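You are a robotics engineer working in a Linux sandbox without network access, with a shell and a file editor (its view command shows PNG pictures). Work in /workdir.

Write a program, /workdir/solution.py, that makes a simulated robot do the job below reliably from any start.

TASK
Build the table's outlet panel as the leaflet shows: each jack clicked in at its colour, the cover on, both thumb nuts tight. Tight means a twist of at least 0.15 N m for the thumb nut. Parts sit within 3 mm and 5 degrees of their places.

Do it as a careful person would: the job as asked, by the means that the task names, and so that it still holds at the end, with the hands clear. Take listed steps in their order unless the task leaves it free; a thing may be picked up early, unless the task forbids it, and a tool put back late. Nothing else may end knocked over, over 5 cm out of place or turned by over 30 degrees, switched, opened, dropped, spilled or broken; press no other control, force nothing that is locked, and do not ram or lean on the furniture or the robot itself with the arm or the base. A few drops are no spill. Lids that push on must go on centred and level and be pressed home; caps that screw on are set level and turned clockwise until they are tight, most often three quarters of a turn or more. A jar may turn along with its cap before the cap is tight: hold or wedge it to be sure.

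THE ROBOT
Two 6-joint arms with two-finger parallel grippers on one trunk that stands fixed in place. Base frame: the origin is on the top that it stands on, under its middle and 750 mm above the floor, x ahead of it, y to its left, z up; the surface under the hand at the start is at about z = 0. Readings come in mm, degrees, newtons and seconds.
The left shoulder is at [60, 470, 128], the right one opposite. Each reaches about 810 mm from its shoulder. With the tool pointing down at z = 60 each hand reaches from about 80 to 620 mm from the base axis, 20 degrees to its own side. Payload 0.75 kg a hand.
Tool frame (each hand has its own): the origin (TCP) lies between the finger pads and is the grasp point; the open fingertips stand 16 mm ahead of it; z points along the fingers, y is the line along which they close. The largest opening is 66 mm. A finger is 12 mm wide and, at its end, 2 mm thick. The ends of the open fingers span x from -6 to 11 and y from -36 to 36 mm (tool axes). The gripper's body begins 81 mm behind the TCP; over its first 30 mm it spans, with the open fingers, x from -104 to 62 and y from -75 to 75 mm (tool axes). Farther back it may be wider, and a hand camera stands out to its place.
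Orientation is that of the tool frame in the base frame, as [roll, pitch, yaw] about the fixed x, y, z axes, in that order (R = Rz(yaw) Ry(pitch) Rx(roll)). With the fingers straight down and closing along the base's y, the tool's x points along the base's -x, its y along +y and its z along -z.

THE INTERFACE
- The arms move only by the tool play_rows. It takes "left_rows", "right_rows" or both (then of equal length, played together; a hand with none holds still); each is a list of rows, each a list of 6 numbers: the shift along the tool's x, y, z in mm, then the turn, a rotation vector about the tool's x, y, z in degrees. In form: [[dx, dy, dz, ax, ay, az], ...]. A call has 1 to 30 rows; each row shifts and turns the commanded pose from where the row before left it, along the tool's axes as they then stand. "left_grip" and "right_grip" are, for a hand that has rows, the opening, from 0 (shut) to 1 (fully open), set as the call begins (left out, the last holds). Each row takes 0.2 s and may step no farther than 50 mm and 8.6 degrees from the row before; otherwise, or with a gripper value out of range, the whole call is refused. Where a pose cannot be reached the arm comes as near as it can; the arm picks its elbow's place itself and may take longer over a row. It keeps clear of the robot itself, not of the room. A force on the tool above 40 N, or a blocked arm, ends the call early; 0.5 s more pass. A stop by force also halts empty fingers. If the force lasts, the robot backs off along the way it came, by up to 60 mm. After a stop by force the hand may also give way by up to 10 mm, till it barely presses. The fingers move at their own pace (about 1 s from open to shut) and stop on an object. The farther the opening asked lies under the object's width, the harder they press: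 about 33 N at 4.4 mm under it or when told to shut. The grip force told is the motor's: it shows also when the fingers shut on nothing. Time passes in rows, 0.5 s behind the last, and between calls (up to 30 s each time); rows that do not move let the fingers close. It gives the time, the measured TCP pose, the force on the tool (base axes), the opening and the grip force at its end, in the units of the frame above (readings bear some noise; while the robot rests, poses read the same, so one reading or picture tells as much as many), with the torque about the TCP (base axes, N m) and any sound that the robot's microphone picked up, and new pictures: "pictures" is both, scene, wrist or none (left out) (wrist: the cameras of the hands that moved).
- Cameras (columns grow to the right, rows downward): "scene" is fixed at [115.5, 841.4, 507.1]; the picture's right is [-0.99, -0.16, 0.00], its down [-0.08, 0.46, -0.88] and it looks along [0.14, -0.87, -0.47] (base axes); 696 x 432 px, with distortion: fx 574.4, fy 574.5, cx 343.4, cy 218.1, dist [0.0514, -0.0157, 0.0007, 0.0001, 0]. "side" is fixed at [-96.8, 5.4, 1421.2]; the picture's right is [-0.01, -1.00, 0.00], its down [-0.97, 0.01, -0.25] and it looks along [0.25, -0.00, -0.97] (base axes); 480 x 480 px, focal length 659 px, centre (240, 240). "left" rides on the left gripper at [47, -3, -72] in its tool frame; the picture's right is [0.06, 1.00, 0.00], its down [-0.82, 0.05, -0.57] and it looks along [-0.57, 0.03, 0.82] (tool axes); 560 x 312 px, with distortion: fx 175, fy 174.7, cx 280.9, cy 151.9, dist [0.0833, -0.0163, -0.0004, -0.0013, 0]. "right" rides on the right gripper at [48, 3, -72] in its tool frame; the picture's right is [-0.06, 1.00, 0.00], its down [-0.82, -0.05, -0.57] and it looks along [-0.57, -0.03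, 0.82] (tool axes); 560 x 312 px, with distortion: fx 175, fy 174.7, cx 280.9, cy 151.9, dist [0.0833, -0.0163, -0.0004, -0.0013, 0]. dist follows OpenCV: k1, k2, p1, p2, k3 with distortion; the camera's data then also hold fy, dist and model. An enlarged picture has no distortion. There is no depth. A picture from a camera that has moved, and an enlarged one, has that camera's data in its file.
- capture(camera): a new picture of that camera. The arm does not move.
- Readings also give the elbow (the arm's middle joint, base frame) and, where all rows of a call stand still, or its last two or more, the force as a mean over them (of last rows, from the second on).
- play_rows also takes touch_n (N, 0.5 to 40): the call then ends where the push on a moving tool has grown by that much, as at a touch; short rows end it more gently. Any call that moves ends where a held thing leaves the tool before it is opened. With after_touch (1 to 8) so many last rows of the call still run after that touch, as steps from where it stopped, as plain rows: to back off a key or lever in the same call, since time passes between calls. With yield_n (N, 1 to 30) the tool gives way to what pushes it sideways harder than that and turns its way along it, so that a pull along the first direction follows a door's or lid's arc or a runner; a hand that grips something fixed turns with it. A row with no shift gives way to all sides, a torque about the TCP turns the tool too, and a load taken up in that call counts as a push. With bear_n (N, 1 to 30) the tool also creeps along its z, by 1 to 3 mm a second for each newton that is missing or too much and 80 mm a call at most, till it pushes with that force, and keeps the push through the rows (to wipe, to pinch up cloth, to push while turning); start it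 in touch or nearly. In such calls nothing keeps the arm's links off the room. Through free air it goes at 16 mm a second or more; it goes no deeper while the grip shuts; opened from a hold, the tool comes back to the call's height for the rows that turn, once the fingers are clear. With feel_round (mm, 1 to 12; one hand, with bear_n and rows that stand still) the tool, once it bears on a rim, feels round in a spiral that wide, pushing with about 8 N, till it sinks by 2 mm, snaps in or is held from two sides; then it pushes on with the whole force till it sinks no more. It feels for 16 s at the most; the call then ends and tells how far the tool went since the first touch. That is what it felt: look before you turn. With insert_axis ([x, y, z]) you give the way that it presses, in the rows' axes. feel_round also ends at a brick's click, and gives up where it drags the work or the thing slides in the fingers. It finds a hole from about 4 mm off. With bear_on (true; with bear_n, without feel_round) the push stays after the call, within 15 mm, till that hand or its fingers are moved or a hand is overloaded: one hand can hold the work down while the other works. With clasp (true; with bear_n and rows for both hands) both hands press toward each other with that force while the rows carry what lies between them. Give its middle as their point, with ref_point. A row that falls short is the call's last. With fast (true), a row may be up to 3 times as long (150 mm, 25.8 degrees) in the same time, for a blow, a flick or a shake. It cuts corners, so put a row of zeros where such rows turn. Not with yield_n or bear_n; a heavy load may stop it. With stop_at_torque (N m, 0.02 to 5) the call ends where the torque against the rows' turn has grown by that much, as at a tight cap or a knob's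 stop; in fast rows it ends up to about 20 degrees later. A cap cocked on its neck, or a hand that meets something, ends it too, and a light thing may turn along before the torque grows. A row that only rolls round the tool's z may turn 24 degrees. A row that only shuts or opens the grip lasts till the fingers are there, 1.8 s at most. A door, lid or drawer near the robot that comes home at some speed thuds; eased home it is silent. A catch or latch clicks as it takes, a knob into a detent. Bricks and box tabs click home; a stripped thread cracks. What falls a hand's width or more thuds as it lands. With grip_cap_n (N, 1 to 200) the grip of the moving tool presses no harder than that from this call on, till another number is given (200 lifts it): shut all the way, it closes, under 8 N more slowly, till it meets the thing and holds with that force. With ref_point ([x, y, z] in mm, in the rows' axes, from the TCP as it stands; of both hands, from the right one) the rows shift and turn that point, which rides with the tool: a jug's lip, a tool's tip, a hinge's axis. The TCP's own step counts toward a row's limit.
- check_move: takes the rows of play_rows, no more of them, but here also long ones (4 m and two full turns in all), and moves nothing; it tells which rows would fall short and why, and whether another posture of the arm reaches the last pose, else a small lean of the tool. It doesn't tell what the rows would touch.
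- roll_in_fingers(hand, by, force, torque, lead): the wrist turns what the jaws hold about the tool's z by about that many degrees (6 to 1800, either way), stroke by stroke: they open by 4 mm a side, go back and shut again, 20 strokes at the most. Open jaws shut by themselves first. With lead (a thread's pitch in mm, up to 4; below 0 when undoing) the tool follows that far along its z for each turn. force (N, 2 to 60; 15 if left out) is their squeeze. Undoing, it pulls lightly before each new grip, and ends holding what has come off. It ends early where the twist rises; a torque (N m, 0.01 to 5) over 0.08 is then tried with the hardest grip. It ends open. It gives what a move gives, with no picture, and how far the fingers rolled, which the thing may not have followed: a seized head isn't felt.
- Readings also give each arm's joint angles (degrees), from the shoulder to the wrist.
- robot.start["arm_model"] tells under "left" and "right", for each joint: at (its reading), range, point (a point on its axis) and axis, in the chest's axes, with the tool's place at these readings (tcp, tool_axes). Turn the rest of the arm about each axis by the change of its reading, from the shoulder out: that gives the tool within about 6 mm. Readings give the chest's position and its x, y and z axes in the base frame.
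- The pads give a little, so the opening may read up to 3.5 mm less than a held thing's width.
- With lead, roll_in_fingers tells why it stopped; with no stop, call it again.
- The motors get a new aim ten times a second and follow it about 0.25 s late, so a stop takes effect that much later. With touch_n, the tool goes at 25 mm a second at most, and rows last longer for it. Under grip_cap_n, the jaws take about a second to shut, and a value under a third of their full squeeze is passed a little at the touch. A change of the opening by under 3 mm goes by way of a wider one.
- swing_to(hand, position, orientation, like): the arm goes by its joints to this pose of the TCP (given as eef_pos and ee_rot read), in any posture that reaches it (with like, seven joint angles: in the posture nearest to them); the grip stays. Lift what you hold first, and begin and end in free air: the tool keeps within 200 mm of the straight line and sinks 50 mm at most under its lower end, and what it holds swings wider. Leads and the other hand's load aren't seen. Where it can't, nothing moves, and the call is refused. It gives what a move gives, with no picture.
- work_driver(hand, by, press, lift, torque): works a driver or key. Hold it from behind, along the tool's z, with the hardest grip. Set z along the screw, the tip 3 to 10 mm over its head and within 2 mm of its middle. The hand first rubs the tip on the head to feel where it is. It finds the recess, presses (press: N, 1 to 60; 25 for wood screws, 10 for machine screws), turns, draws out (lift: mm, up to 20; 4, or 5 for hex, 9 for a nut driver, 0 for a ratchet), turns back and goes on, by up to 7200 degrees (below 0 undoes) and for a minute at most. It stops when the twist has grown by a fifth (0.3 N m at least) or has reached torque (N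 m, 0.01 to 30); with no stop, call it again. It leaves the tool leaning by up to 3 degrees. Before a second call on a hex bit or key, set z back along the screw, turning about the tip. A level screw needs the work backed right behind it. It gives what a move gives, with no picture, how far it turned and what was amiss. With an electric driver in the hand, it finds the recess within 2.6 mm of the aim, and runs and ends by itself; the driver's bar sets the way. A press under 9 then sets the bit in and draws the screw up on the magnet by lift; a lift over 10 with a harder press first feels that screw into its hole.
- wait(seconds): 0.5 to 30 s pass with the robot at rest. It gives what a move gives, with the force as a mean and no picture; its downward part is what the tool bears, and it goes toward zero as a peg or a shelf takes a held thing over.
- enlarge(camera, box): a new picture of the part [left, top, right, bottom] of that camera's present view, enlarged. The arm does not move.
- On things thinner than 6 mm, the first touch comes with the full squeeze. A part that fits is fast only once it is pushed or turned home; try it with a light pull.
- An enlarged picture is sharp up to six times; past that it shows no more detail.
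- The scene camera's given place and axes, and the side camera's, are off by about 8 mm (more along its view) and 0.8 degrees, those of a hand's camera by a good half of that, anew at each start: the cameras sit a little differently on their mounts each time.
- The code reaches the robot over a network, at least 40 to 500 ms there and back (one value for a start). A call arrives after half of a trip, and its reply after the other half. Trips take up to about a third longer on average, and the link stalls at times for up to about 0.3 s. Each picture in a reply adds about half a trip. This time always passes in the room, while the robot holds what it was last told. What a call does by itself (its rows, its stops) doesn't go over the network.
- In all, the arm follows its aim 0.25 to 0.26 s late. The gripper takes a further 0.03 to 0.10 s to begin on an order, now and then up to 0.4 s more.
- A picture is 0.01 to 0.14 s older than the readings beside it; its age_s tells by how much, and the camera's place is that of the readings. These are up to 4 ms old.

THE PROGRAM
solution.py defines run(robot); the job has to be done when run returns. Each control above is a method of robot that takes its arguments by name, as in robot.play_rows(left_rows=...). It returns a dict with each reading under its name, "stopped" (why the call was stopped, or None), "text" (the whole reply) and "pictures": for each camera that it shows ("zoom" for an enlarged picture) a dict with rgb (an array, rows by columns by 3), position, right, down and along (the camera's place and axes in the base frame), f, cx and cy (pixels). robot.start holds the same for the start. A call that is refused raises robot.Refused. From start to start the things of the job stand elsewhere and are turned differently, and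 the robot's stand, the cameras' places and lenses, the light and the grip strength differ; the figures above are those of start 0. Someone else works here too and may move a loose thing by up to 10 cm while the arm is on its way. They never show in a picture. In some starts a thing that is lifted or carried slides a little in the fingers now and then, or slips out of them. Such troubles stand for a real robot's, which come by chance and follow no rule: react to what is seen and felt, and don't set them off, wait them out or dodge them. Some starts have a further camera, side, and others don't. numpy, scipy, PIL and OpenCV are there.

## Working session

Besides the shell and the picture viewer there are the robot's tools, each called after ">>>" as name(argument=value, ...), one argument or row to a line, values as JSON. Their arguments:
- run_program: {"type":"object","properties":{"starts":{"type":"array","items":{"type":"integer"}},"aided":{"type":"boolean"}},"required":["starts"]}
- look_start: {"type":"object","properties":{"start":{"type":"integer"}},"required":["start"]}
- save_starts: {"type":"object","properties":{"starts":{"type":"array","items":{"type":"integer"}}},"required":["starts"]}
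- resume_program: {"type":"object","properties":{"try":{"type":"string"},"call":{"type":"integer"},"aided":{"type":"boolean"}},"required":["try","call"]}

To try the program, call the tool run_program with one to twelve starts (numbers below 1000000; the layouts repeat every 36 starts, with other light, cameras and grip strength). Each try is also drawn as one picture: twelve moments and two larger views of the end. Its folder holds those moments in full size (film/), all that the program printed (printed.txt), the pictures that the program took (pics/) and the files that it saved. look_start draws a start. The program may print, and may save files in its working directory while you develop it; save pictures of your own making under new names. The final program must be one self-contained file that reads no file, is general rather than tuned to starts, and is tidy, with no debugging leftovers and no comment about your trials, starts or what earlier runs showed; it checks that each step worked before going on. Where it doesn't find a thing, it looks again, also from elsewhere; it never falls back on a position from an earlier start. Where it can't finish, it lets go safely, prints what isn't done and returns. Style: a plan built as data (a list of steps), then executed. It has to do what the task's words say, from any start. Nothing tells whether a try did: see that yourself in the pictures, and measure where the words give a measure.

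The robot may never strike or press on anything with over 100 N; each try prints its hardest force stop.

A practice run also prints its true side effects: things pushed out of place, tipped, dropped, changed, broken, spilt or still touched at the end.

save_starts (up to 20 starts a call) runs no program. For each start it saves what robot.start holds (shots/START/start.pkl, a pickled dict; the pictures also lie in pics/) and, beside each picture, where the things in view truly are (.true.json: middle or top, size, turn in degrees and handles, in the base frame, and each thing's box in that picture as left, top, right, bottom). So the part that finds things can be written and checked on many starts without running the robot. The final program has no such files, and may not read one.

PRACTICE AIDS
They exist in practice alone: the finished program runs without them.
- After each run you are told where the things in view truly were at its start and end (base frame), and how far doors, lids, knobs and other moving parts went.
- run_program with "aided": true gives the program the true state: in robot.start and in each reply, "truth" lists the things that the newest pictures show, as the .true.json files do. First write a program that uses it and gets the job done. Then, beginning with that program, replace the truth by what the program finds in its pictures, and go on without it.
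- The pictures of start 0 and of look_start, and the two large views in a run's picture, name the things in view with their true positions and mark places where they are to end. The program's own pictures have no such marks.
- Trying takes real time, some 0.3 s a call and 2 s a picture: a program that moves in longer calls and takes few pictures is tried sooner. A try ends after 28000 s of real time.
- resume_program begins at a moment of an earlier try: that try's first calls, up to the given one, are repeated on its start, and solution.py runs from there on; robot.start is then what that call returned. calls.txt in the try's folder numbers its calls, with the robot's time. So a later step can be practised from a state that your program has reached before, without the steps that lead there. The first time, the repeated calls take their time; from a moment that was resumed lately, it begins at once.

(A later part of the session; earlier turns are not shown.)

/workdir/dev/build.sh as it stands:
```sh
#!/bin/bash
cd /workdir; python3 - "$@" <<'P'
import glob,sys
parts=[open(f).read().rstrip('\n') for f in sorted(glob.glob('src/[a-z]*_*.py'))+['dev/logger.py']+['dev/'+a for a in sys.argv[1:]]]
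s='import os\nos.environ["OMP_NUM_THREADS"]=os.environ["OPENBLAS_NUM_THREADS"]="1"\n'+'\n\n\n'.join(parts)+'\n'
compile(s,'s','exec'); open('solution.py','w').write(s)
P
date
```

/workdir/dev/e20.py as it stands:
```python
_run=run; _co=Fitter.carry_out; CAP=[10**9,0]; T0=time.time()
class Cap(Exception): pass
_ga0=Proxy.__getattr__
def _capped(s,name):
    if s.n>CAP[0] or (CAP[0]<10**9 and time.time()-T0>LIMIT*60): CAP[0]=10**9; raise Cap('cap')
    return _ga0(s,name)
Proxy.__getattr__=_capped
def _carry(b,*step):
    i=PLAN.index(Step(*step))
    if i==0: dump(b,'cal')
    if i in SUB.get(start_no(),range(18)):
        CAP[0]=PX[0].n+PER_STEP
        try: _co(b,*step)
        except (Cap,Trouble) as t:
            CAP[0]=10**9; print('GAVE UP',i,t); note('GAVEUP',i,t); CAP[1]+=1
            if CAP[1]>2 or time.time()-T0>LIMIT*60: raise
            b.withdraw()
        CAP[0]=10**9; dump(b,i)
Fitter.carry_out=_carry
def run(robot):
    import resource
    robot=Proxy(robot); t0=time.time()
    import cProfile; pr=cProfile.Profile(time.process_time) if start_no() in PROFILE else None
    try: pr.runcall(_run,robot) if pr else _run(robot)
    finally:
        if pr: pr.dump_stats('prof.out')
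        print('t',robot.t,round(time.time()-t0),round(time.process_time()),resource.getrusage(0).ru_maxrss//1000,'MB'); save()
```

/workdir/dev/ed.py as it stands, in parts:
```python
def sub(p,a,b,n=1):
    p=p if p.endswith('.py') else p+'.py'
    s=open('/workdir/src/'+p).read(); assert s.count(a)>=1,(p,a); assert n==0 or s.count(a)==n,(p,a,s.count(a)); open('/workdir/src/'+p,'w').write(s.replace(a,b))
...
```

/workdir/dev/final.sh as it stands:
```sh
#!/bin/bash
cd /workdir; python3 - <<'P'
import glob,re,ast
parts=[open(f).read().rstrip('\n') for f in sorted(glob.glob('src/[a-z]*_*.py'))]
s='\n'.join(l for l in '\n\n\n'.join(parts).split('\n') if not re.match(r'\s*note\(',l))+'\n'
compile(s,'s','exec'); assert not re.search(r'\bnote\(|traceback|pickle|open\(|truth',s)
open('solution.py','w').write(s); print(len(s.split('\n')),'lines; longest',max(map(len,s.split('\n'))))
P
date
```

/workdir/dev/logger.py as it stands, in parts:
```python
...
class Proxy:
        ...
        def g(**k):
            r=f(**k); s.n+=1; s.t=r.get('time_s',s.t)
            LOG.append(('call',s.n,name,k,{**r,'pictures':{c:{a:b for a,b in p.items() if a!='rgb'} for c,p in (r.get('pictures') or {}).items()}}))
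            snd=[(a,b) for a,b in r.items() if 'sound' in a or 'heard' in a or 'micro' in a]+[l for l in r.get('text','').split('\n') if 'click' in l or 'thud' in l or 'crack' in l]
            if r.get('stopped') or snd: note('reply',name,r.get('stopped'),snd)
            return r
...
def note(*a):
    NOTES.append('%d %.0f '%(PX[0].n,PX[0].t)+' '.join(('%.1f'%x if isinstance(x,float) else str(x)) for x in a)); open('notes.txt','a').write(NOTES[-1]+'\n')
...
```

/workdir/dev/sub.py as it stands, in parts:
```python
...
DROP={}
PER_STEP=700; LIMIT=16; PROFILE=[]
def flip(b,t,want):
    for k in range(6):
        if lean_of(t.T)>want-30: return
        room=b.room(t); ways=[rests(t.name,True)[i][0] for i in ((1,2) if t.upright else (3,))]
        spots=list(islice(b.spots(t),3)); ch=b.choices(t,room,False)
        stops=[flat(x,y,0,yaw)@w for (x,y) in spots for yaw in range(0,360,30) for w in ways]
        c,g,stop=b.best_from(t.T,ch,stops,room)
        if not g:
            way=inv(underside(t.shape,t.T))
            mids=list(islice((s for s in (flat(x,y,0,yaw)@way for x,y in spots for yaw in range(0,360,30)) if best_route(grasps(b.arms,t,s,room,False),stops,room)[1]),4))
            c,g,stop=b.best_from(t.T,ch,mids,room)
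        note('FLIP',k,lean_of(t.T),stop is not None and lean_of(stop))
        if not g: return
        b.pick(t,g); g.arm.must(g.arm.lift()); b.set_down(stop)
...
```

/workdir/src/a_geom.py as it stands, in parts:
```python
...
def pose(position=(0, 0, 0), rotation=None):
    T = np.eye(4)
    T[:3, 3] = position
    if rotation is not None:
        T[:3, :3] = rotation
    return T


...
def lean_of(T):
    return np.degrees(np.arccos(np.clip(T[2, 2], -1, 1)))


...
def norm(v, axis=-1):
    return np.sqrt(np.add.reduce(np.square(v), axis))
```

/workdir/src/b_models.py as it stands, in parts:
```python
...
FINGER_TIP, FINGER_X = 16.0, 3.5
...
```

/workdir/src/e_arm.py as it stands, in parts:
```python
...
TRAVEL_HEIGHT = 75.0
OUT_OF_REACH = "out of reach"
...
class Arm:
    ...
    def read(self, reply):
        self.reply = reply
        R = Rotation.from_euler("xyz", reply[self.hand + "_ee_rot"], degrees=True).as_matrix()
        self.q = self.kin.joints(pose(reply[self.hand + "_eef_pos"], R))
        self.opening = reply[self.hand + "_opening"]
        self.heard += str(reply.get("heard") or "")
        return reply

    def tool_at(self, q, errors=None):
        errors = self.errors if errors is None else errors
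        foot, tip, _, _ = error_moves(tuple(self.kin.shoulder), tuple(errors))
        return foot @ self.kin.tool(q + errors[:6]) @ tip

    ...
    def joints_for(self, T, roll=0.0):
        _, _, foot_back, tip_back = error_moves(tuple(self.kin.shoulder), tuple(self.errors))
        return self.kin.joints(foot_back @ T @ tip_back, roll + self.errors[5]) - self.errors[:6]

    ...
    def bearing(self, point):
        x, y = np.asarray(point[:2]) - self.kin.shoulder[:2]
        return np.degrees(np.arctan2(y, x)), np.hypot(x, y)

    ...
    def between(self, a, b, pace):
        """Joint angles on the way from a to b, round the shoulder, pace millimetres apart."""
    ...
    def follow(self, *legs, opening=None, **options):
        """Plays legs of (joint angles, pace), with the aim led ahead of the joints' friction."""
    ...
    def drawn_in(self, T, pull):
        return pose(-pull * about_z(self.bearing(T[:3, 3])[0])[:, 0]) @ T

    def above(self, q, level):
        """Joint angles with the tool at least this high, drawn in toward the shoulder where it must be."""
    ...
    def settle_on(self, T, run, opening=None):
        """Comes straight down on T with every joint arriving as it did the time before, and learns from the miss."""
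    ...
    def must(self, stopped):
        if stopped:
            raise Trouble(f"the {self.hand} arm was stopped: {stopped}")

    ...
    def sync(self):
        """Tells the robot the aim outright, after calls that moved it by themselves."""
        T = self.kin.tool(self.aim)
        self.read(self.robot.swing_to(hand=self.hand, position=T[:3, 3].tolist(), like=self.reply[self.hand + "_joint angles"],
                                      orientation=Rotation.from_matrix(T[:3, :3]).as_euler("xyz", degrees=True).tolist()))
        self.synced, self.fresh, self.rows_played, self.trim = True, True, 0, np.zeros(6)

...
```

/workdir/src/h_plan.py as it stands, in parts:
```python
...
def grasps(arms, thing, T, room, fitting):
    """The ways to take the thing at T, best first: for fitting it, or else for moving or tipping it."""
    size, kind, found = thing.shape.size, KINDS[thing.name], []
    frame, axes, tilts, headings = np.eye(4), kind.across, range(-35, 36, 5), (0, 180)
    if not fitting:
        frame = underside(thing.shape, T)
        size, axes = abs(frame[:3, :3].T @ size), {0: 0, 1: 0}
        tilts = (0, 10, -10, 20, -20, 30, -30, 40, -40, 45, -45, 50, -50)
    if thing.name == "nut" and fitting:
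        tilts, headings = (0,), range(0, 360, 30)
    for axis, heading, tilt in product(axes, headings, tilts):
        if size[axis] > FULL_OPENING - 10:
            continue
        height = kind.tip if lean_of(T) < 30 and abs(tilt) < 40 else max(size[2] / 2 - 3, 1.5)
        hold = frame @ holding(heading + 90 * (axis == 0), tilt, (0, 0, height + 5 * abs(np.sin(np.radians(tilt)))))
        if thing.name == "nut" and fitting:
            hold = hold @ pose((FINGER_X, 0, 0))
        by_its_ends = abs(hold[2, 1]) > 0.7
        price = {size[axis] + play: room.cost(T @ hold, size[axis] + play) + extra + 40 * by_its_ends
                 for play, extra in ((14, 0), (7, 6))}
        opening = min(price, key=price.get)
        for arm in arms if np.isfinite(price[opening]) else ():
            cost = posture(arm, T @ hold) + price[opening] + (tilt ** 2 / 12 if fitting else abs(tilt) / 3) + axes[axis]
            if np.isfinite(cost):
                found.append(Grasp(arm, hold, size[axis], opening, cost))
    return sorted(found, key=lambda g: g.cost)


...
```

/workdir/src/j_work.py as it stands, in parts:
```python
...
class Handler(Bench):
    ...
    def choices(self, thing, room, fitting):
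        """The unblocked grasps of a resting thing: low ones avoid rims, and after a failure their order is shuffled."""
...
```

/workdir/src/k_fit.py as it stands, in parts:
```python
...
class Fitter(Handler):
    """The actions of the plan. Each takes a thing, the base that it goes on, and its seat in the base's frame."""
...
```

```bash
cd /workdir/dev; cat > /tmp/e.py <<'E'
from ed import *
between('e_arm','    def detour(self, a, b):','    def settle_on(','''    def within(self, q, radius):
        """Joint angles with the tool no farther than this from the shoulder."""
        T = self.tool_at(q)
        return self.joints_for(self.drawn_in(T, max(self.bearing(T[:3, 3])[1] - radius, 0)), q[5])

    def detour(self, a, b):
        """The stops, nearer to the shoulder, that keep the way from a to b off the leaflet."""
        def depth(path):
            return max(self.leaflet.depth(self.tool_at(q)) for q in path)

        stops = []
        for radius in range(500, 250, -40) if np.isfinite([a, b]).all() else ():
            if depth(self.between(*(stops or (a, b)), 40)) < max(depth((a, b)) + 3, -20):
                break
            stops = [self.within(q, radius) for q in (a, b)]
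        return stops

    def travel(self, q, level=TRAVEL_HEIGHT + FINGER_TIP + 10, opening=None, may_fall_short=False):
        """Up, across and down; close round the shoulder if the robot's own body bars the way."""
        for barred in (False, True):
            up, over = self.above(self.wish, level), self.above(q, level)
            stops = [self.within(end, 230) for end in (up, over)] if barred else self.detour(up, over)
            legs = [(up, 30)] + [(stop, 45) for stop in stops] + [(over, 45), (q, 30)]
            if not self.synced or self.rows_played > 60:
                stopped = self.follow(legs.pop(0))
                self.must(stopped != OUT_OF_REACH and stopped)
                self.sync()
            stopped = self.follow(*legs, opening=opening)
            if stopped != OUT_OF_REACH or norm((self.tool - self.tool_at(q))[:2, 3]) < 60:
                break
        self.must(not (may_fall_short and stopped == OUT_OF_REACH) and stopped)

''')
E
PYTHONPATH=.:$PYTHONPATH python3 /tmp/e.py; cat ed.py; grep -n "    def " ../src/e_arm.py | sed -n 15,32p; sed -i 's/^SUB=.*/SUB={63:[15,16],64:[15,17],66:[15,17],67:[15,16]}/; s/PER_STEP=700; LIMIT=16/PER_STEP=420; LIMIT=9/' sub.py; cat >> sub.py <<'E'
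Fitter.tighten=lambda b,*a:note('WOULD TIGHTEN')
E
cd ..; dev/build.sh e20.py sub.py
```

```text
def sub(p,a,b,n=1):
    p=p if p.endswith('.py') else p+'.py'
    s=open('/workdir/src/'+p).read(); assert s.count(a)>=1,(p,a); assert n==0 or s.count(a)==n,(p,a,s.count(a)); open('/workdir/src/'+p,'w').write(s.replace(a,b))
def between(p,a,b,new):
    p=p if p.endswith('.py') else p+'.py'
    s=open('/workdir/src/'+p).read(); i=s.index(a); j=s.index(b,i) if b else len(s); open('/workdir/src/'+p,'w').write(s[:i]+new+s[j:])
121:    def facing(self, point, distance, heading=None, slant=0):
131:    def lag(self, q, way):
138:    def between(self, a, b, pace):
156:    def follow(self, *legs, opening=None, **options):
181:    def hold_still(self, rows=1, opening=None, **options):
186:    def drawn_in(self, T, pull):
189:    def above(self, q, level):
200:    def within(self, q, radius):
205:    def detour(self, a, b):
207:        def depth(path):
217:    def travel(self, q, level=TRAVEL_HEIGHT + FINGER_TIP + 10, opening=None, may_fall_short=False):
232:    def settle_on(self, T, run, opening=None):
242:    def move(self, T, pace=8, **options):
245:    def ease(self):
250:    def lift(self):
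255:    def must(self, stopped):
259:    def park(self):
262:    def lose_aim(self):
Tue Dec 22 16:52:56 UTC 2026
```

>>> run_program(
  starts=[63,64,66,67],
)

```text
start 63: the program ran to its end; ended at 551 s after 371 calls; force stops 0; side effects: none; picture: runs/038_start63/film.png
truly, at the start (base frame, mm): outlet chassis middle [463.0, -31.0, 27.0], turned 92.0 degrees; mains module middle [558.0, 245.0, 18.0], turned 137.0 degrees; jack carrier middle [450.0, 293.0, 23.0], turned 157.0 degrees; video module middle [544.0, 342.0, 18.0], turned -94.0 degrees; jack carrier middle [205.0, 389.0, 18.0], turned -66.0 degrees; fuse module middle [336.0, 303.0, 23.0], turned 166.0 degrees; mains module middle [360.0, -39.0, 18.0], turned -5.0 degrees; blank module middle [316.0, 365.0, 23.0], turned -107.0 degrees; charger module middle [162.0, 305.0, 18.0], turned -32.0 degrees; barrier middle [300.0, 230.0, 21.0], turned -90.0 degrees; end block middle [553.0, -326.0, 16.0], turned -75.0 degrees; end block middle [153.0, -323.0, 16.0], turned -136.0 degrees; outlet cover middle [226.0, -29.0, 12.0], turned -106.0 degrees; data jack middle [327.0, -364.0, 18.0], turned 9.0 degrees; data jack middle [331.0, -270.0, 18.0], turned 80.0 degrees; data jack middle [257.0, -475.0, 13.0], turned -23.0 degrees
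truly, at the end (base frame, mm): outlet chassis middle [460.0, -31.0, 27.0], turned 93.0 degrees; mains module middle [558.0, 245.0, 18.0], turned 137.0 degrees; jack carrier middle [450.0, 293.0, 23.0], turned 157.0 degrees; video module middle [544.0, 342.0, 18.0], turned -94.0 degrees; jack carrier middle [205.0, 389.0, 18.0], turned -66.0 degrees; fuse module middle [336.0, 303.0, 23.0], turned 166.0 degrees; mains module middle [360.0, -39.0, 18.0], turned -5.0 degrees; blank module middle [316.0, 365.0, 23.0], turned -107.0 degrees; charger module middle [162.0, 305.0, 18.0], turned -32.0 degrees; barrier middle [300.0, 230.0, 21.0], turned -90.0 degrees; end block middle [553.0, -326.0, 16.0], turned -75.0 degrees; end block middle [153.0, -323.0, 16.0], turned -136.0 degrees; outlet cover middle [461.0, -30.0, 31.0], turned 93.0 degrees; data jack middle [327.0, -364.0, 18.0], turned 9.0 degrees; data jack middle [331.0, -270.0, 18.0], turned 80.0 degrees; data jack middle [257.0, -475.0, 13.0], turned -23.0 degrees
The outlet panel is built.
t 550.8 389 87 755 MB

start 64: the program ran to its end; ended at 540 s after 364 calls; force stops 0; side effects: none; picture: runs/038_start64/film.png
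truly, at the start (base frame, mm): outlet chassis middle [393.0, -16.0, 27.0], turned -91.0 degrees; mains module middle [377.0, 315.0, 23.0], turned 71.0 degrees; jack carrier middle [181.0, 336.0, 18.0], turned -165.0 degrees; video module middle [392.0, 228.0, 23.0], turned -23.0 degrees; jack carrier middle [453.0, 294.0, 23.0], turned 84.0 degrees; fuse module middle [558.0, 339.0, 18.0], turned -164.0 degrees; mains module middle [308.0, 314.0, 23.0], turned -9.0 degrees; blank module middle [300.0, 370.0, 23.0], turned -90.0 degrees; charger module middle [105.0, 171.0, 18.0], turned -51.0 degrees; barrier middle [300.0, 230.0, 21.0], turned -90.0 degrees; end block middle [133.0, -142.0, 16.0], turned 81.0 degrees; end block middle [390.0, -394.0, 21.0], turned -68.0 degrees; outlet cover middle [241.0, -33.0, 12.0], turned -103.0 degrees; data jack middle [302.0, -355.0, 18.0], turned -90.0 degrees; data jack middle [302.0, -271.0, 18.0], turned -90.0 degrees; data jack middle [131.0, -306.0, 13.0], turned 22.0 degrees
truly, at the end (base frame, mm): outlet chassis middle [390.0, -15.0, 27.0], turned -90.0 degrees; mains module middle [377.0, 315.0, 23.0], turned 71.0 degrees; jack carrier middle [181.0, 336.0, 18.0], turned -165.0 degrees; video module middle [392.0, 228.0, 23.0], turned -23.0 degrees; jack carrier middle [453.0, 294.0, 23.0], turned 84.0 degrees; fuse module middle [558.0, 339.0, 18.0], turned -164.0 degrees; mains module middle [308.0, 314.0, 23.0], turned -9.0 degrees; blank module middle [300.0, 370.0, 23.0], turned -90.0 degrees; charger module middle [105.0, 171.0, 18.0], turned -51.0 degrees; barrier middle [300.0, 230.0, 21.0], turned -90.0 degrees; end block middle [133.0, -142.0, 16.0], turned 81.0 degrees; end block middle [390.0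, -394.0, 21.0], turned -68.0 degrees; outlet cover middle [391.0, -14.0, 31.0], turned 90.0 degrees; data jack middle [302.0, -355.0, 18.0], turned -90.0 degrees; data jack middle [302.0, -271.0, 18.0], turned -90.0 degrees; data jack middle [131.0, -306.0, 13.0], turned 22.0 degrees
The outlet panel is built.
t 539.7 377 64 293 MB

start 66: the program ran to its end; ended at 367 s after 259 calls; force stops 0; side effects: none; picture: runs/038_start66/film.png
truly, at the start (base frame, mm): outlet chassis middle [431.0, -76.0, 27.0], turned -87.0 degrees; mains module middle [553.0, 344.0, 18.0], turned -64.0 degrees; jack carrier middle [557.0, 245.0, 18.0], turned -140.0 degrees; video module middle [149.0, -18.0, 18.0], turned 169.0 degrees; jack carrier middle [101.0, 126.0, 18.0], turned 58.0 degrees; fuse module middle [404.0, 172.0, 23.0], turned -176.0 degrees; mains module middle [195.0, 166.0, 18.0], turned -5.0 degrees; blank module middle [317.0, 317.0, 23.0], turned 107.0 degrees; charger module middle [185.0, 255.0, 18.0], turned -29.0 degrees; barrier middle [300.0, 180.0, 21.0], turned -90.0 degrees; end block middle [455.0, -438.0, 21.0], turned -46.0 degrees; end block middle [559.0, -419.0, 16.0], turned 101.0 degrees; outlet cover middle [294.0, -75.0, 12.0], turned -91.0 degrees; data jack middle [340.0, -402.0, 18.0], turned 91.0 degrees; data jack middle [187.0, -310.0, 13.0], turned -93.0 degrees; data jack middle [301.0, -508.0, 13.0], turned -124.0 degrees
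truly, at the end (base frame, mm): outlet chassis middle [429.0, -76.0, 27.0], turned -86.0 degrees; mains module middle [553.0, 344.0, 18.0], turned -64.0 degrees; jack carrier middle [557.0, 245.0, 18.0], turned -140.0 degrees; video module middle [149.0, -18.0, 18.0], turned 169.0 degrees; jack carrier middle [101.0, 126.0, 18.0], turned 58.0 degrees; fuse module middle [404.0, 172.0, 23.0], turned -176.0 degrees; mains module middle [195.0, 166.0, 18.0], turned -5.0 degrees; blank module middle [317.0, 317.0, 23.0], turned 107.0 degrees; charger module middle [185.0, 255.0, 18.0], turned -29.0 degrees; barrier middle [300.0, 180.0, 21.0], turned -90.0 degrees; end block middle [455.0, -438.0, 21.0], turned -46.0 degrees; end block middle [559.0, -419.0, 16.0], turned 101.0 degrees; outlet cover middle [429.0, -75.0, 31.0], turned 94.0 degrees; data jack middle [340.0, -402.0, 18.0], turned 91.0 degrees; data jack middle [187.0, -310.0, 13.0], turned -93.0 degrees; data jack middle [301.0, -508.0, 13.0], turned -124.0 degrees
The outlet panel is built.
t 367.3 251 32 253 MB

start 67: the program ran to its end; ended at 477 s after 304 calls; force stops 0; side effects: none; picture: runs/038_start67/film.png
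truly, at the start (base frame, mm): outlet chassis middle [389.0, -12.0, 27.0], turned -91.0 degrees; mains module middle [555.0, 263.0, 18.0], turned 143.0 degrees; jack carrier middle [557.0, 346.0, 18.0], turned 130.0 degrees; video module middle [174.0, 176.0, 18.0], turned -169.0 degrees; jack carrier middle [434.0, 311.0, 23.0], turned -15.0 degrees; fuse module middle [131.0, 287.0, 18.0], turned 26.0 degrees; mains module middle [494.0, 61.0, 18.0], turned -81.0 degrees; blank module middle [306.0, 359.0, 23.0], turned 122.0 degrees; charger module middle [201.0, 253.0, 18.0], turned 63.0 degrees; barrier middle [299.0, 239.0, 21.0], turned -88.0 degrees; end block middle [134.0, -183.0, 16.0], turned 99.0 degrees; end block middle [490.0, -470.0, 16.0], turned 127.0 degrees; outlet cover middle [280.0, -7.0, 12.0], turned -92.0 degrees; data jack middle [232.0, -434.0, 13.0], turned -49.0 degrees; data jack middle [300.0, -267.0, 18.0], turned -90.0 degrees; data jack middle [204.0, -370.0, 13.0], turned 57.0 degrees
truly, at the end (base frame, mm): outlet chassis middle [386.0, -12.0, 27.0], turned -92.0 degrees; mains module middle [555.0, 263.0, 18.0], turned 143.0 degrees; jack carrier middle [557.0, 346.0, 18.0], turned 130.0 degrees; video module middle [174.0, 176.0, 18.0], turned -169.0 degrees; jack carrier middle [434.0, 311.0, 23.0], turned -15.0 degrees; fuse module middle [131.0, 287.0, 18.0], turned 26.0 degrees; mains module middle [494.0, 61.0, 18.0], turned -81.0 degrees; blank module middle [306.0, 359.0, 23.0], turned 122.0 degrees; charger module middle [201.0, 253.0, 18.0], turned 63.0 degrees; barrier middle [299.0, 239.0, 21.0], turned -88.0 degrees; end block middle [134.0, -183.0, 16.0], turned 99.0 degrees; end block middle [490.0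, -470.0, 16.0], turned 127.0 degrees; outlet cover middle [386.0, -13.0, 31.0], turned 88.0 degrees; data jack middle [232.0, -434.0, 13.0], turned -49.0 degrees; data jack middle [300.0, -267.0, 18.0], turned -90.0 degrees; data jack middle [204.0, -370.0, 13.0], turned 57.0 degrees
The outlet panel is built.
t 476.5 331 52 296 MB
```

```bash
cd /workdir; for s in 63 64 66 67; do echo == $s; grep -E "FLIP|ROUTE nut|TROUBLE|ENDS|fallen|GAVE|WOULD" runs/038_start$s/notes.txt | cut -c1-110; done
```

```text
== 63
123 162 FLIP 0 0.0 90.0
146 200 FLIP 1 90.0 90.0
163 230 FLIP 2 90.0 180.0
172 246 FLIPFAIL the fingers did not close on the nut
175 252 FLIPPED 90.2
201 292 fallen nut [162.4 -13.1   2.6] 0.96 0.87 0.59 80 False
292 415 fallen nut [168.   -9.3  14.7] 1.01 0.75 0.87 91 True
295 427 ENDS nut 0 True 48.6 28.9
295 427 ROUTE nut right -40 24.1 16 False [170.   0.] lean 90 0 
326 482 ENDS nut 0 True 62.8 34.4
326 482 ROUTE nut left 0 24.1 5 True [460.8 132.5] lean 0 0 
364 537 WOULD TIGHTEN
== 64
173 218 FLIP 0 0.0 90.0
194 248 FLIP 1 90.0 90.0
213 283 FLIP 2 90.0 180.0
225 303 FLIPFAIL the fingers did not close on the nut
228 308 FLIPPED 90.1
259 357 fallen nut [159.9  -0.1  13.8] 0.71 0.68 0.77 92 True
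263 369 ENDS nut 0 True 57.6 33.3
263 369 ROUTE nut left 0 24.1 3 False [166.4 -26.3] lean 90 90 
282 409 ROUTE nut left -40 24.1 16 False [170.   0.] lean 90 0 
311 460 ENDS nut 0 True 55.7 28.8
311 460 ROUTE nut left 0 24.1 5 True [395.8 149.2] lean 0 0 
355 526 WOULD TIGHTEN
== 66
173 225 FLIP 0 0.0 90.0
175 232 FLIPFAIL the nut is not where it was expected
178 237 FLIPPED 0.0
186 251 ENDS nut 0 True 56.5 22.0
186 251 ROUTE nut right 0 24.1 7 False [230.   0.] lean 0 0 
211 288 ROUTE nut left 0 24.1 8 True [435.9  92.5] lean 0 0 
252 354 WOULD TIGHTEN
== 67
175 240 FLIP 0 0.0 90.0
195 273 FLIPPED 90.0
222 322 fallen nut [169.1  -2.   14.3] 0.76 0.81 0.88 93 True
224 330 ENDS nut 0 True 44.3 26.4
224 330 ROUTE nut left -40 24.1 16 False [170.   0.] lean 90 0 
255 395 ENDS nut 0 True 57.4 25.9
255 395 ROUTE nut right 0 24.1 5 True [ 382.5 -183. ] lean 0 0 
297 465 WOULD TIGHTEN
```

```bash
cd /workdir/dev; grep -h "shut" ../runs/038_start63/notes.txt ../runs/038_start64/notes.txt | cut -c1-80; awk '$1>=173 && $1<=186' ../runs/038_start66/notes.txt | cut -c1-100; cat > /tmp/e.py <<'E'
from ed import *
sub('h_plan','''            hold = hold @ pose((FINGER_X, 0, 0))
''','''            hold = hold @ pose((FINGER_X, 0, 0))
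        elif thing.name == "nut" and lean_of(T) > 135:
            hold = pose(hold[:3, 2] * (5, 5, 0)) @ hold
''')
E
PYTHONPATH=.:$PYTHONPATH python3 /tmp/e.py; python3 - <<'E'
s=open('sub.py').read()
s=s.replace("ch=b.choices(t,room,False)\n","ch=b.choices(t,room,False)\n        if not t.upright: ch=[g._replace(hold=pose((0,0,2.0)-3.5*t.T[2,:3])@g.hold) for g in ch]\n")
s=s.replace("66:[15,17],67:[15,16]}","65:[15,16],66:[15,17]}")
open('sub.py','w').write(s)
E
cd ..; dev/build.sh e20.py sub.py
```

```text
96 118 shut 50.1 51.0 [-1.5 -0.7  1.8  0.2 -0.2 -0.4]
135 180 shut 23.2 24.1 [ 0.3  0.6  1.3 -0.4 -0.1 -0.2]
154 217 shut 23.5 24.1 [-0.2 -0.2  1.2  0.2 -0.3 -0. ]
172 246 shut 0.1 24.1 [-0.1 -1.1 -0.5  0.1  0.1 -0.2]
305 445 shut 23.3 24.1 [ 0.6 -0.  -0.2 -0.2  0.1  0.3]
340 500 shut 23.8 24.1 [-1.1  0.8  1.7 -0.   0.1  0. ]
143 168 shut 50.1 51.0 [-0.1  0.7  1.9 -0.1  0.3 -0.1]
183 231 shut 23.6 24.1 [ 0.4 -0.3  1.7 -0.1 -0.2 -0.1]
204 267 shut 22.8 24.1 [-0.3 -1.2  0.3  0.1  0.1 -0.1]
225 303 shut 0.1 24.1 [ 0.8 -0.6 -1.5  0.4  0.4  0.2]
271 393 shut 23.1 24.1 [ 0.  -1.1 -1.1 -0.1 -0.   0.1]
290 424 shut 23.2 24.1 [-1.2 -1.1  0.7  0.4 -0.1 -0. ]
327 479 shut 23.2 24.1 [ 0.5  0.8  1.8 -0.1  0.3  0.1]
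173 225   chassis 0.73 [ 0.2  0.   0.3 -0.6 -0.1 -0. ]
173 225 GAP 115 0.7 -1 180
173 225 state 15
173 225 FLIP 0 0.0 90.0
175 232 reloc nut 0.41 [ 3.7  2.5  1.  -0.  -0.  -0. ]
175 232 FLIPFAIL the nut is not where it was expected
178 237 FLIPPED 0.0
184 244 cand nut [ 398.2 -382.4    9.6] 0.94 0.94 0
186 251 reloc nut 0.74 [-4.5  1.8  1.3 -0.  -0.1 -0. ]
186 251 ENDS nut 0 True 56.5 22.0
186 251 ROUTE nut right 0 24.1 7 False [230.   0.] lean 0 0 
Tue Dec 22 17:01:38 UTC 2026
```

>>> run_program(
  starts=[63,64,65,66],
)

```text
start 63: the program ran to its end; ended at 489 s after 314 calls; force stops 0; side effects: none; picture: runs/039_start63/film.png
truly, at the start (base frame, mm): outlet chassis middle [463.0, -31.0, 27.0], turned 92.0 degrees; mains module middle [558.0, 245.0, 18.0], turned 137.0 degrees; jack carrier middle [450.0, 293.0, 23.0], turned 157.0 degrees; video module middle [544.0, 342.0, 18.0], turned -94.0 degrees; jack carrier middle [205.0, 389.0, 18.0], turned -66.0 degrees; fuse module middle [336.0, 303.0, 23.0], turned 166.0 degrees; mains module middle [360.0, -39.0, 18.0], turned -5.0 degrees; blank module middle [316.0, 365.0, 23.0], turned -107.0 degrees; charger module middle [162.0, 305.0, 18.0], turned -32.0 degrees; barrier middle [300.0, 230.0, 21.0], turned -90.0 degrees; end block middle [553.0, -326.0, 16.0], turned -75.0 degrees; end block middle [153.0, -323.0, 16.0], turned -136.0 degrees; outlet cover middle [226.0, -29.0, 12.0], turned -106.0 degrees; data jack middle [327.0, -364.0, 18.0], turned 9.0 degrees; data jack middle [331.0, -270.0, 18.0], turned 80.0 degrees; data jack middle [257.0, -475.0, 13.0], turned -23.0 degrees
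truly, at the end (base frame, mm): outlet chassis middle [460.0, -31.0, 27.0], turned 93.0 degrees; mains module middle [558.0, 245.0, 18.0], turned 137.0 degrees; jack carrier middle [450.0, 293.0, 23.0], turned 157.0 degrees; video module middle [544.0, 342.0, 18.0], turned -94.0 degrees; jack carrier middle [205.0, 389.0, 18.0], turned -66.0 degrees; fuse module middle [336.0, 303.0, 23.0], turned 166.0 degrees; mains module middle [360.0, -39.0, 18.0], turned -5.0 degrees; blank module middle [316.0, 365.0, 23.0], turned -107.0 degrees; charger module middle [162.0, 305.0, 18.0], turned -32.0 degrees; barrier middle [300.0, 230.0, 21.0], turned -90.0 degrees; end block middle [553.0, -326.0, 16.0], turned -75.0 degrees; end block middle [153.0, -323.0, 16.0], turned -136.0 degrees; outlet cover middle [461.0, -31.0, 31.0], turned 93.0 degrees; data jack middle [327.0, -364.0, 18.0], turned 9.0 degrees; data jack middle [331.0, -270.0, 18.0], turned 80.0 degrees; data jack middle [257.0, -475.0, 13.0], turned -23.0 degrees
The outlet panel is built.
t 488.7 385 60 294 MB

start 64: the program ran to its end; ended at 685 s after 425 calls; force stops 0; side effects: none; picture: runs/039_start64/film.png
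truly, at the start (base frame, mm): outlet chassis middle [393.0, -16.0, 27.0], turned -91.0 degrees; mains module middle [377.0, 315.0, 23.0], turned 71.0 degrees; jack carrier middle [181.0, 336.0, 18.0], turned -165.0 degrees; video module middle [392.0, 228.0, 23.0], turned -23.0 degrees; jack carrier middle [453.0, 294.0, 23.0], turned 84.0 degrees; fuse module middle [558.0, 339.0, 18.0], turned -164.0 degrees; mains module middle [308.0, 314.0, 23.0], turned -9.0 degrees; blank module middle [300.0, 370.0, 23.0], turned -90.0 degrees; charger module middle [105.0, 171.0, 18.0], turned -51.0 degrees; barrier middle [300.0, 230.0, 21.0], turned -90.0 degrees; end block middle [133.0, -142.0, 16.0], turned 81.0 degrees; end block middle [390.0, -394.0, 21.0], turned -68.0 degrees; outlet cover middle [241.0, -33.0, 12.0], turned -103.0 degrees; data jack middle [302.0, -355.0, 18.0], turned -90.0 degrees; data jack middle [302.0, -271.0, 18.0], turned -90.0 degrees; data jack middle [131.0, -306.0, 13.0], turned 22.0 degrees
truly, at the end (base frame, mm): outlet chassis middle [393.0, -16.0, 27.0], turned -91.0 degrees; mains module middle [377.0, 315.0, 23.0], turned 71.0 degrees; jack carrier middle [181.0, 336.0, 18.0], turned -165.0 degrees; video module middle [392.0, 228.0, 23.0], turned -23.0 degrees; jack carrier middle [453.0, 294.0, 23.0], turned 84.0 degrees; fuse module middle [558.0, 339.0, 18.0], turned -164.0 degrees; mains module middle [308.0, 314.0, 23.0], turned -9.0 degrees; blank module middle [300.0, 370.0, 23.0], turned -90.0 degrees; charger module middle [105.0, 171.0, 18.0], turned -51.0 degrees; barrier middle [300.0, 230.0, 21.0], turned -90.0 degrees; end block middle [133.0, -142.0, 16.0], turned 81.0 degrees; end block middle [390.0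, -394.0, 21.0], turned -68.0 degrees; outlet cover middle [393.0, -15.0, 31.0], turned 89.0 degrees; data jack middle [302.0, -355.0, 18.0], turned -90.0 degrees; data jack middle [302.0, -271.0, 18.0], turned -90.0 degrees; data jack middle [131.0, -306.0, 13.0], turned 22.0 degrees
Trouble: the nut is not where it was expected.
Trouble: the fingers did not close on the nut.
GAVE UP 17 cap
Stopped: cap. Not fitted: nut.
t 684.7 545 118 307 MB

start 65: the program ran to its end; ended at 696 s after 407 calls; force stops 0; side effects: none; picture: runs/039_start65/film.png
truly, at the start (base frame, mm): outlet chassis middle [416.0, -122.0, 27.0], turned -85.0 degrees; mains module middle [540.0, 342.0, 18.0], turned 167.0 degrees; jack carrier middle [458.0, 187.0, 23.0], turned -166.0 degrees; video module middle [520.0, 9.0, 18.0], turned -1.0 degrees; jack carrier middle [294.0, 263.0, 23.0], turned 58.0 degrees; fuse module middle [556.0, 142.0, 18.0], turned -21.0 degrees; mains module middle [375.0, 171.0, 23.0], turned 36.0 degrees; blank module middle [179.0, 153.0, 18.0], turned 4.0 degrees; charger module middle [103.0, 107.0, 18.0], turned 67.0 degrees; barrier middle [300.0, 130.0, 21.0], turned -90.0 degrees; end block middle [136.0, -242.0, 16.0], turned 173.0 degrees; end block middle [556.0, -498.0, 16.0], turned -130.0 degrees; outlet cover middle [296.0, -119.0, 12.0], turned -91.0 degrees; data jack middle [275.0, -446.0, 18.0], turned 179.0 degrees; data jack middle [188.0, -356.0, 13.0], turned 84.0 degrees; data jack middle [212.0, -517.0, 13.0], turned -67.0 degrees
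truly, at the end (base frame, mm): outlet chassis middle [413.0, -122.0, 27.0], turned -86.0 degrees; mains module middle [540.0, 342.0, 18.0], turned 167.0 degrees; jack carrier middle [458.0, 187.0, 23.0], turned -166.0 degrees; video module middle [520.0, 9.0, 18.0], turned -1.0 degrees; jack carrier middle [294.0, 263.0, 23.0], turned 58.0 degrees; fuse module middle [556.0, 142.0, 18.0], turned -21.0 degrees; mains module middle [375.0, 171.0, 23.0], turned 36.0 degrees; blank module middle [179.0, 153.0, 18.0], turned 4.0 degrees; charger module middle [103.0, 107.0, 18.0], turned 67.0 degrees; barrier middle [300.0, 130.0, 21.0], turned -90.0 degrees; end block middle [136.0, -242.0, 16.0], turned 173.0 degrees; end block middle [556.0, -498.0, 16.0], turned -130.0 degrees; outlet cover middle [414.0, -122.0, 31.0], turned 94.0 degrees; data jack middle [275.0, -446.0, 18.0], turned 179.0 degrees; data jack middle [188.0, -356.0, 13.0], turned 84.0 degrees; data jack middle [300.0, -409.0, 18.0], turned -90.0 degrees
Trouble: the nut is not where it was expected.
The outlet panel is built.
t 696.1 521 92 303 MB

start 66: the program ran to its end; ended at 542 s after 337 calls; force stops 0; side effects: none; picture: runs/039_start66/film.png
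truly, at the start (base frame, mm): outlet chassis middle [431.0, -76.0, 27.0], turned -87.0 degrees; mains module middle [553.0, 344.0, 18.0], turned -64.0 degrees; jack carrier middle [557.0, 245.0, 18.0], turned -140.0 degrees; video module middle [149.0, -18.0, 18.0], turned 169.0 degrees; jack carrier middle [101.0, 126.0, 18.0], turned 58.0 degrees; fuse module middle [404.0, 172.0, 23.0], turned -176.0 degrees; mains module middle [195.0, 166.0, 18.0], turned -5.0 degrees; blank module middle [317.0, 317.0, 23.0], turned 107.0 degrees; charger module middle [185.0, 255.0, 18.0], turned -29.0 degrees; barrier middle [300.0, 180.0, 21.0], turned -90.0 degrees; end block middle [455.0, -438.0, 21.0], turned -46.0 degrees; end block middle [559.0, -419.0, 16.0], turned 101.0 degrees; outlet cover middle [294.0, -75.0, 12.0], turned -91.0 degrees; data jack middle [340.0, -402.0, 18.0], turned 91.0 degrees; data jack middle [187.0, -310.0, 13.0], turned -93.0 degrees; data jack middle [301.0, -508.0, 13.0], turned -124.0 degrees
truly, at the end (base frame, mm): outlet chassis middle [429.0, -76.0, 27.0], turned -87.0 degrees; mains module middle [553.0, 344.0, 18.0], turned -64.0 degrees; jack carrier middle [557.0, 245.0, 18.0], turned -140.0 degrees; video module middle [149.0, -18.0, 18.0], turned 169.0 degrees; jack carrier middle [101.0, 126.0, 18.0], turned 58.0 degrees; fuse module middle [404.0, 172.0, 23.0], turned -176.0 degrees; mains module middle [195.0, 166.0, 18.0], turned -5.0 degrees; blank module middle [317.0, 317.0, 23.0], turned 107.0 degrees; charger module middle [185.0, 255.0, 18.0], turned -29.0 degrees; barrier middle [300.0, 180.0, 21.0], turned -90.0 degrees; end block middle [455.0, -438.0, 21.0], turned -46.0 degrees; end block middle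 [559.0, -419.0, 16.0], turned 101.0 degrees; outlet cover middle [429.0, -77.0, 31.0], turned 93.0 degrees; data jack middle [340.0, -402.0, 18.0], turned 91.0 degrees; data jack middle [187.0, -310.0, 13.0], turned -93.0 degrees; data jack middle [301.0, -508.0, 13.0], turned -124.0 degrees
The outlet panel is built.
t 542.1 422 59 292 MB
```

```bash
cd /workdir; for s in 63 64 65 66; do echo == $s; grep -E "FLIP|ROUTE nut|TROUBLE|ENDS|fallen|GAVE|WOULD" runs/039_start$s/notes.txt | cut -c1-110; done
```

```text
== 63
123 164 FLIP 0 0.0 90.0
150 206 FLIP 1 90.0 90.0
167 237 FLIP 2 90.0 180.0
187 274 FLIPPED 180.0
213 314 fallen nut [167.3  -2.5  10.8] 1.38 1.31 0.82 179 True
215 323 ENDS nut 0 False 73.1 37.2
215 323 ROUTE nut left -40 24.1 16 False [223.7  -3.6] lean 180 90 
234 361 ROUTE nut left -40 24.1 20 False [170.   0.] lean 90 0 
263 412 ENDS nut 0 True 48.4 28.1
263 412 ROUTE nut left 0 24.1 6 True [460.3 132.6] lean 0 0 
305 474 WOULD TIGHTEN
== 64
173 220 FLIP 0 0.0 90.0
198 255 FLIP 1 90.0 90.0
216 284 FLIP 2 90.0 90.0
237 317 FLIP 3 90.0 180.0
262 373 FLIPPED 180.0
287 415 fallen nut [173.5   0.8  14.9] 1.29 1.25 0.92 179 True
292 428 ENDS nut 0 False 61.5 32.2
292 428 ROUTE nut right -40 24.1 16 False [230.   -7.3] lean 180 90 
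297 452 TROUBLE the nut is not where it was expected
333 505 fallen nut [135.3  95.2  13.5] 1.24 1.19 0.95 178 True
335 513 ENDS nut 0 False 38.5 22.0
335 513 ROUTE nut left -40 24.1 29 False [230.    7.3] lean 180 90 
344 540 TROUBLE the fingers did not close on the nut
378 582 fallen nut [134.2 107.9  14.4] 1.35 1.16 0.93 178 True
380 588 ENDS nut 0 False 74.8 36.6
380 588 ROUTE nut left -40 24.1 12 False [230.    7.3] lean 180 90 
398 636 ROUTE nut right -50 24.1 16 False [170.   0.] lean 90 0 
418 674 GAVEUP 17 cap
== 65
171 232 FLIP 0 0.0 90.0
191 277 FLIP 1 90.0 90.0
209 311 FLIP 2 90.0 180.0
231 350 FLIPPED 180.0
258 400 fallen nut [168.8   1.2  16.1] 1.35 1.20 0.95 179 True
261 412 ENDS nut 0 False 70.9 35.7
261 412 ROUTE nut right -40 24.1 16 False [230.   -7.3] lean 180 90 
268 442 TROUBLE the nut is not where it was expected
304 498 fallen nut [217.6  26.7  15.3] 1.37 1.28 0.94 177 True
307 508 ENDS nut 0 False 69.6 34.3
307 508 ROUTE nut right -50 24.1 22 False [222.7   0. ] lean 180 90 
328 558 ROUTE nut right -50 24.1 26 False [170.   0.] lean 90 0 
361 618 ENDS nut 0 True 66.7 33.5
361 618 ROUTE nut right 0 24.1 2 True [ 431.9 -284.5] lean 0 0 
400 684 WOULD TIGHTEN
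== 66
171 226 FLIP 0 0.0 90.0
191 263 FLIP 1 90.0 180.0
214 307 FLIPPED 180.0
237 348 fallen nut [232.   -5.7  13.8] 1.37 1.25 0.95 178 True
239 354 ENDS nut 0 False 70.3 32.2
239 354 ROUTE nut left -40 24.1 17 False [230.  -12.7] lean 180 90 
260 401 ROUTE nut right -40 24.1 16 False [230.   0.] lean 90 0 
292 469 ENDS nut 0 True 59.3 36.1
292 469 ROUTE nut left 0 24.1 5 True [435.7  92.9] lean 0 0 
330 528 WOULD TIGHTEN
```

```bash
cd /workdir; dev/final.sh; python3 dev/lint.py 130; cp solution.py /tmp/final_v2.py; cp -r src /tmp/src_bak15; df -h /workdir | tail -1; du -sh runs; head -30 solution.py
```

```text
2403 lines; longest 129
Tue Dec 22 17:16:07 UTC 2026
0 lines over 130
80 # A part's origin is the middle of its foot; x runs along the panel, y across it, z up.
1301 # tip: how high the fingertips hold the part for fitting it; across: the axes along which they may close then,
1302 # with their costs; turns: the turns under which it is the same; slide: how it may shift and turn in the fingers.
1303 # clear: the height above its seat at which it clears all else; play: how roomy the way in is; height: where above
1304 # its seat it is lined up; gates: the heights (aim, limit) that it must then sink to, one after the other.
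1451 # The spots that the cameras look at, as rings round a shoulder: (radius, bearings outward from straight ahead).
1690 SECOND_TIP = 145.0  # the cost of turning a lying thing round and tipping it then
/dev/vda        252G  5.5G   76G   7% /
4.0G	runs
"""Builds the table's outlet panel: modules, jacks, end blocks, cover and thumb nuts, as PLAN at the end lists them.

The arms' readings are some millimetres and degrees off, so every move is guided by the hand cameras: models of the parts
are fitted to the edges in their pictures. Each step is checked by sight, sound or feel, and tried again if it failed.
"""
from collections import namedtuple
from functools import cached_property, lru_cache
from itertools import islice, product

import cv2
import numpy as np
from scipy.ndimage import gaussian_filter1d, maximum_filter, minimum_filter
from scipy.optimize import least_squares
from scipy.spatial.transform import Rotation


# ---------------------------------------------------------------- poses (mm, degrees)

def pose(position=(0, 0, 0), rotation=None):
    T = np.eye(4)
    T[:3, 3] = position
    if rotation is not None:
        T[:3, :3] = rotation
    return T


def turn(vector):
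    return cv2.Rodrigues(np.radians(np.asarray(vector, float)))[0]
```

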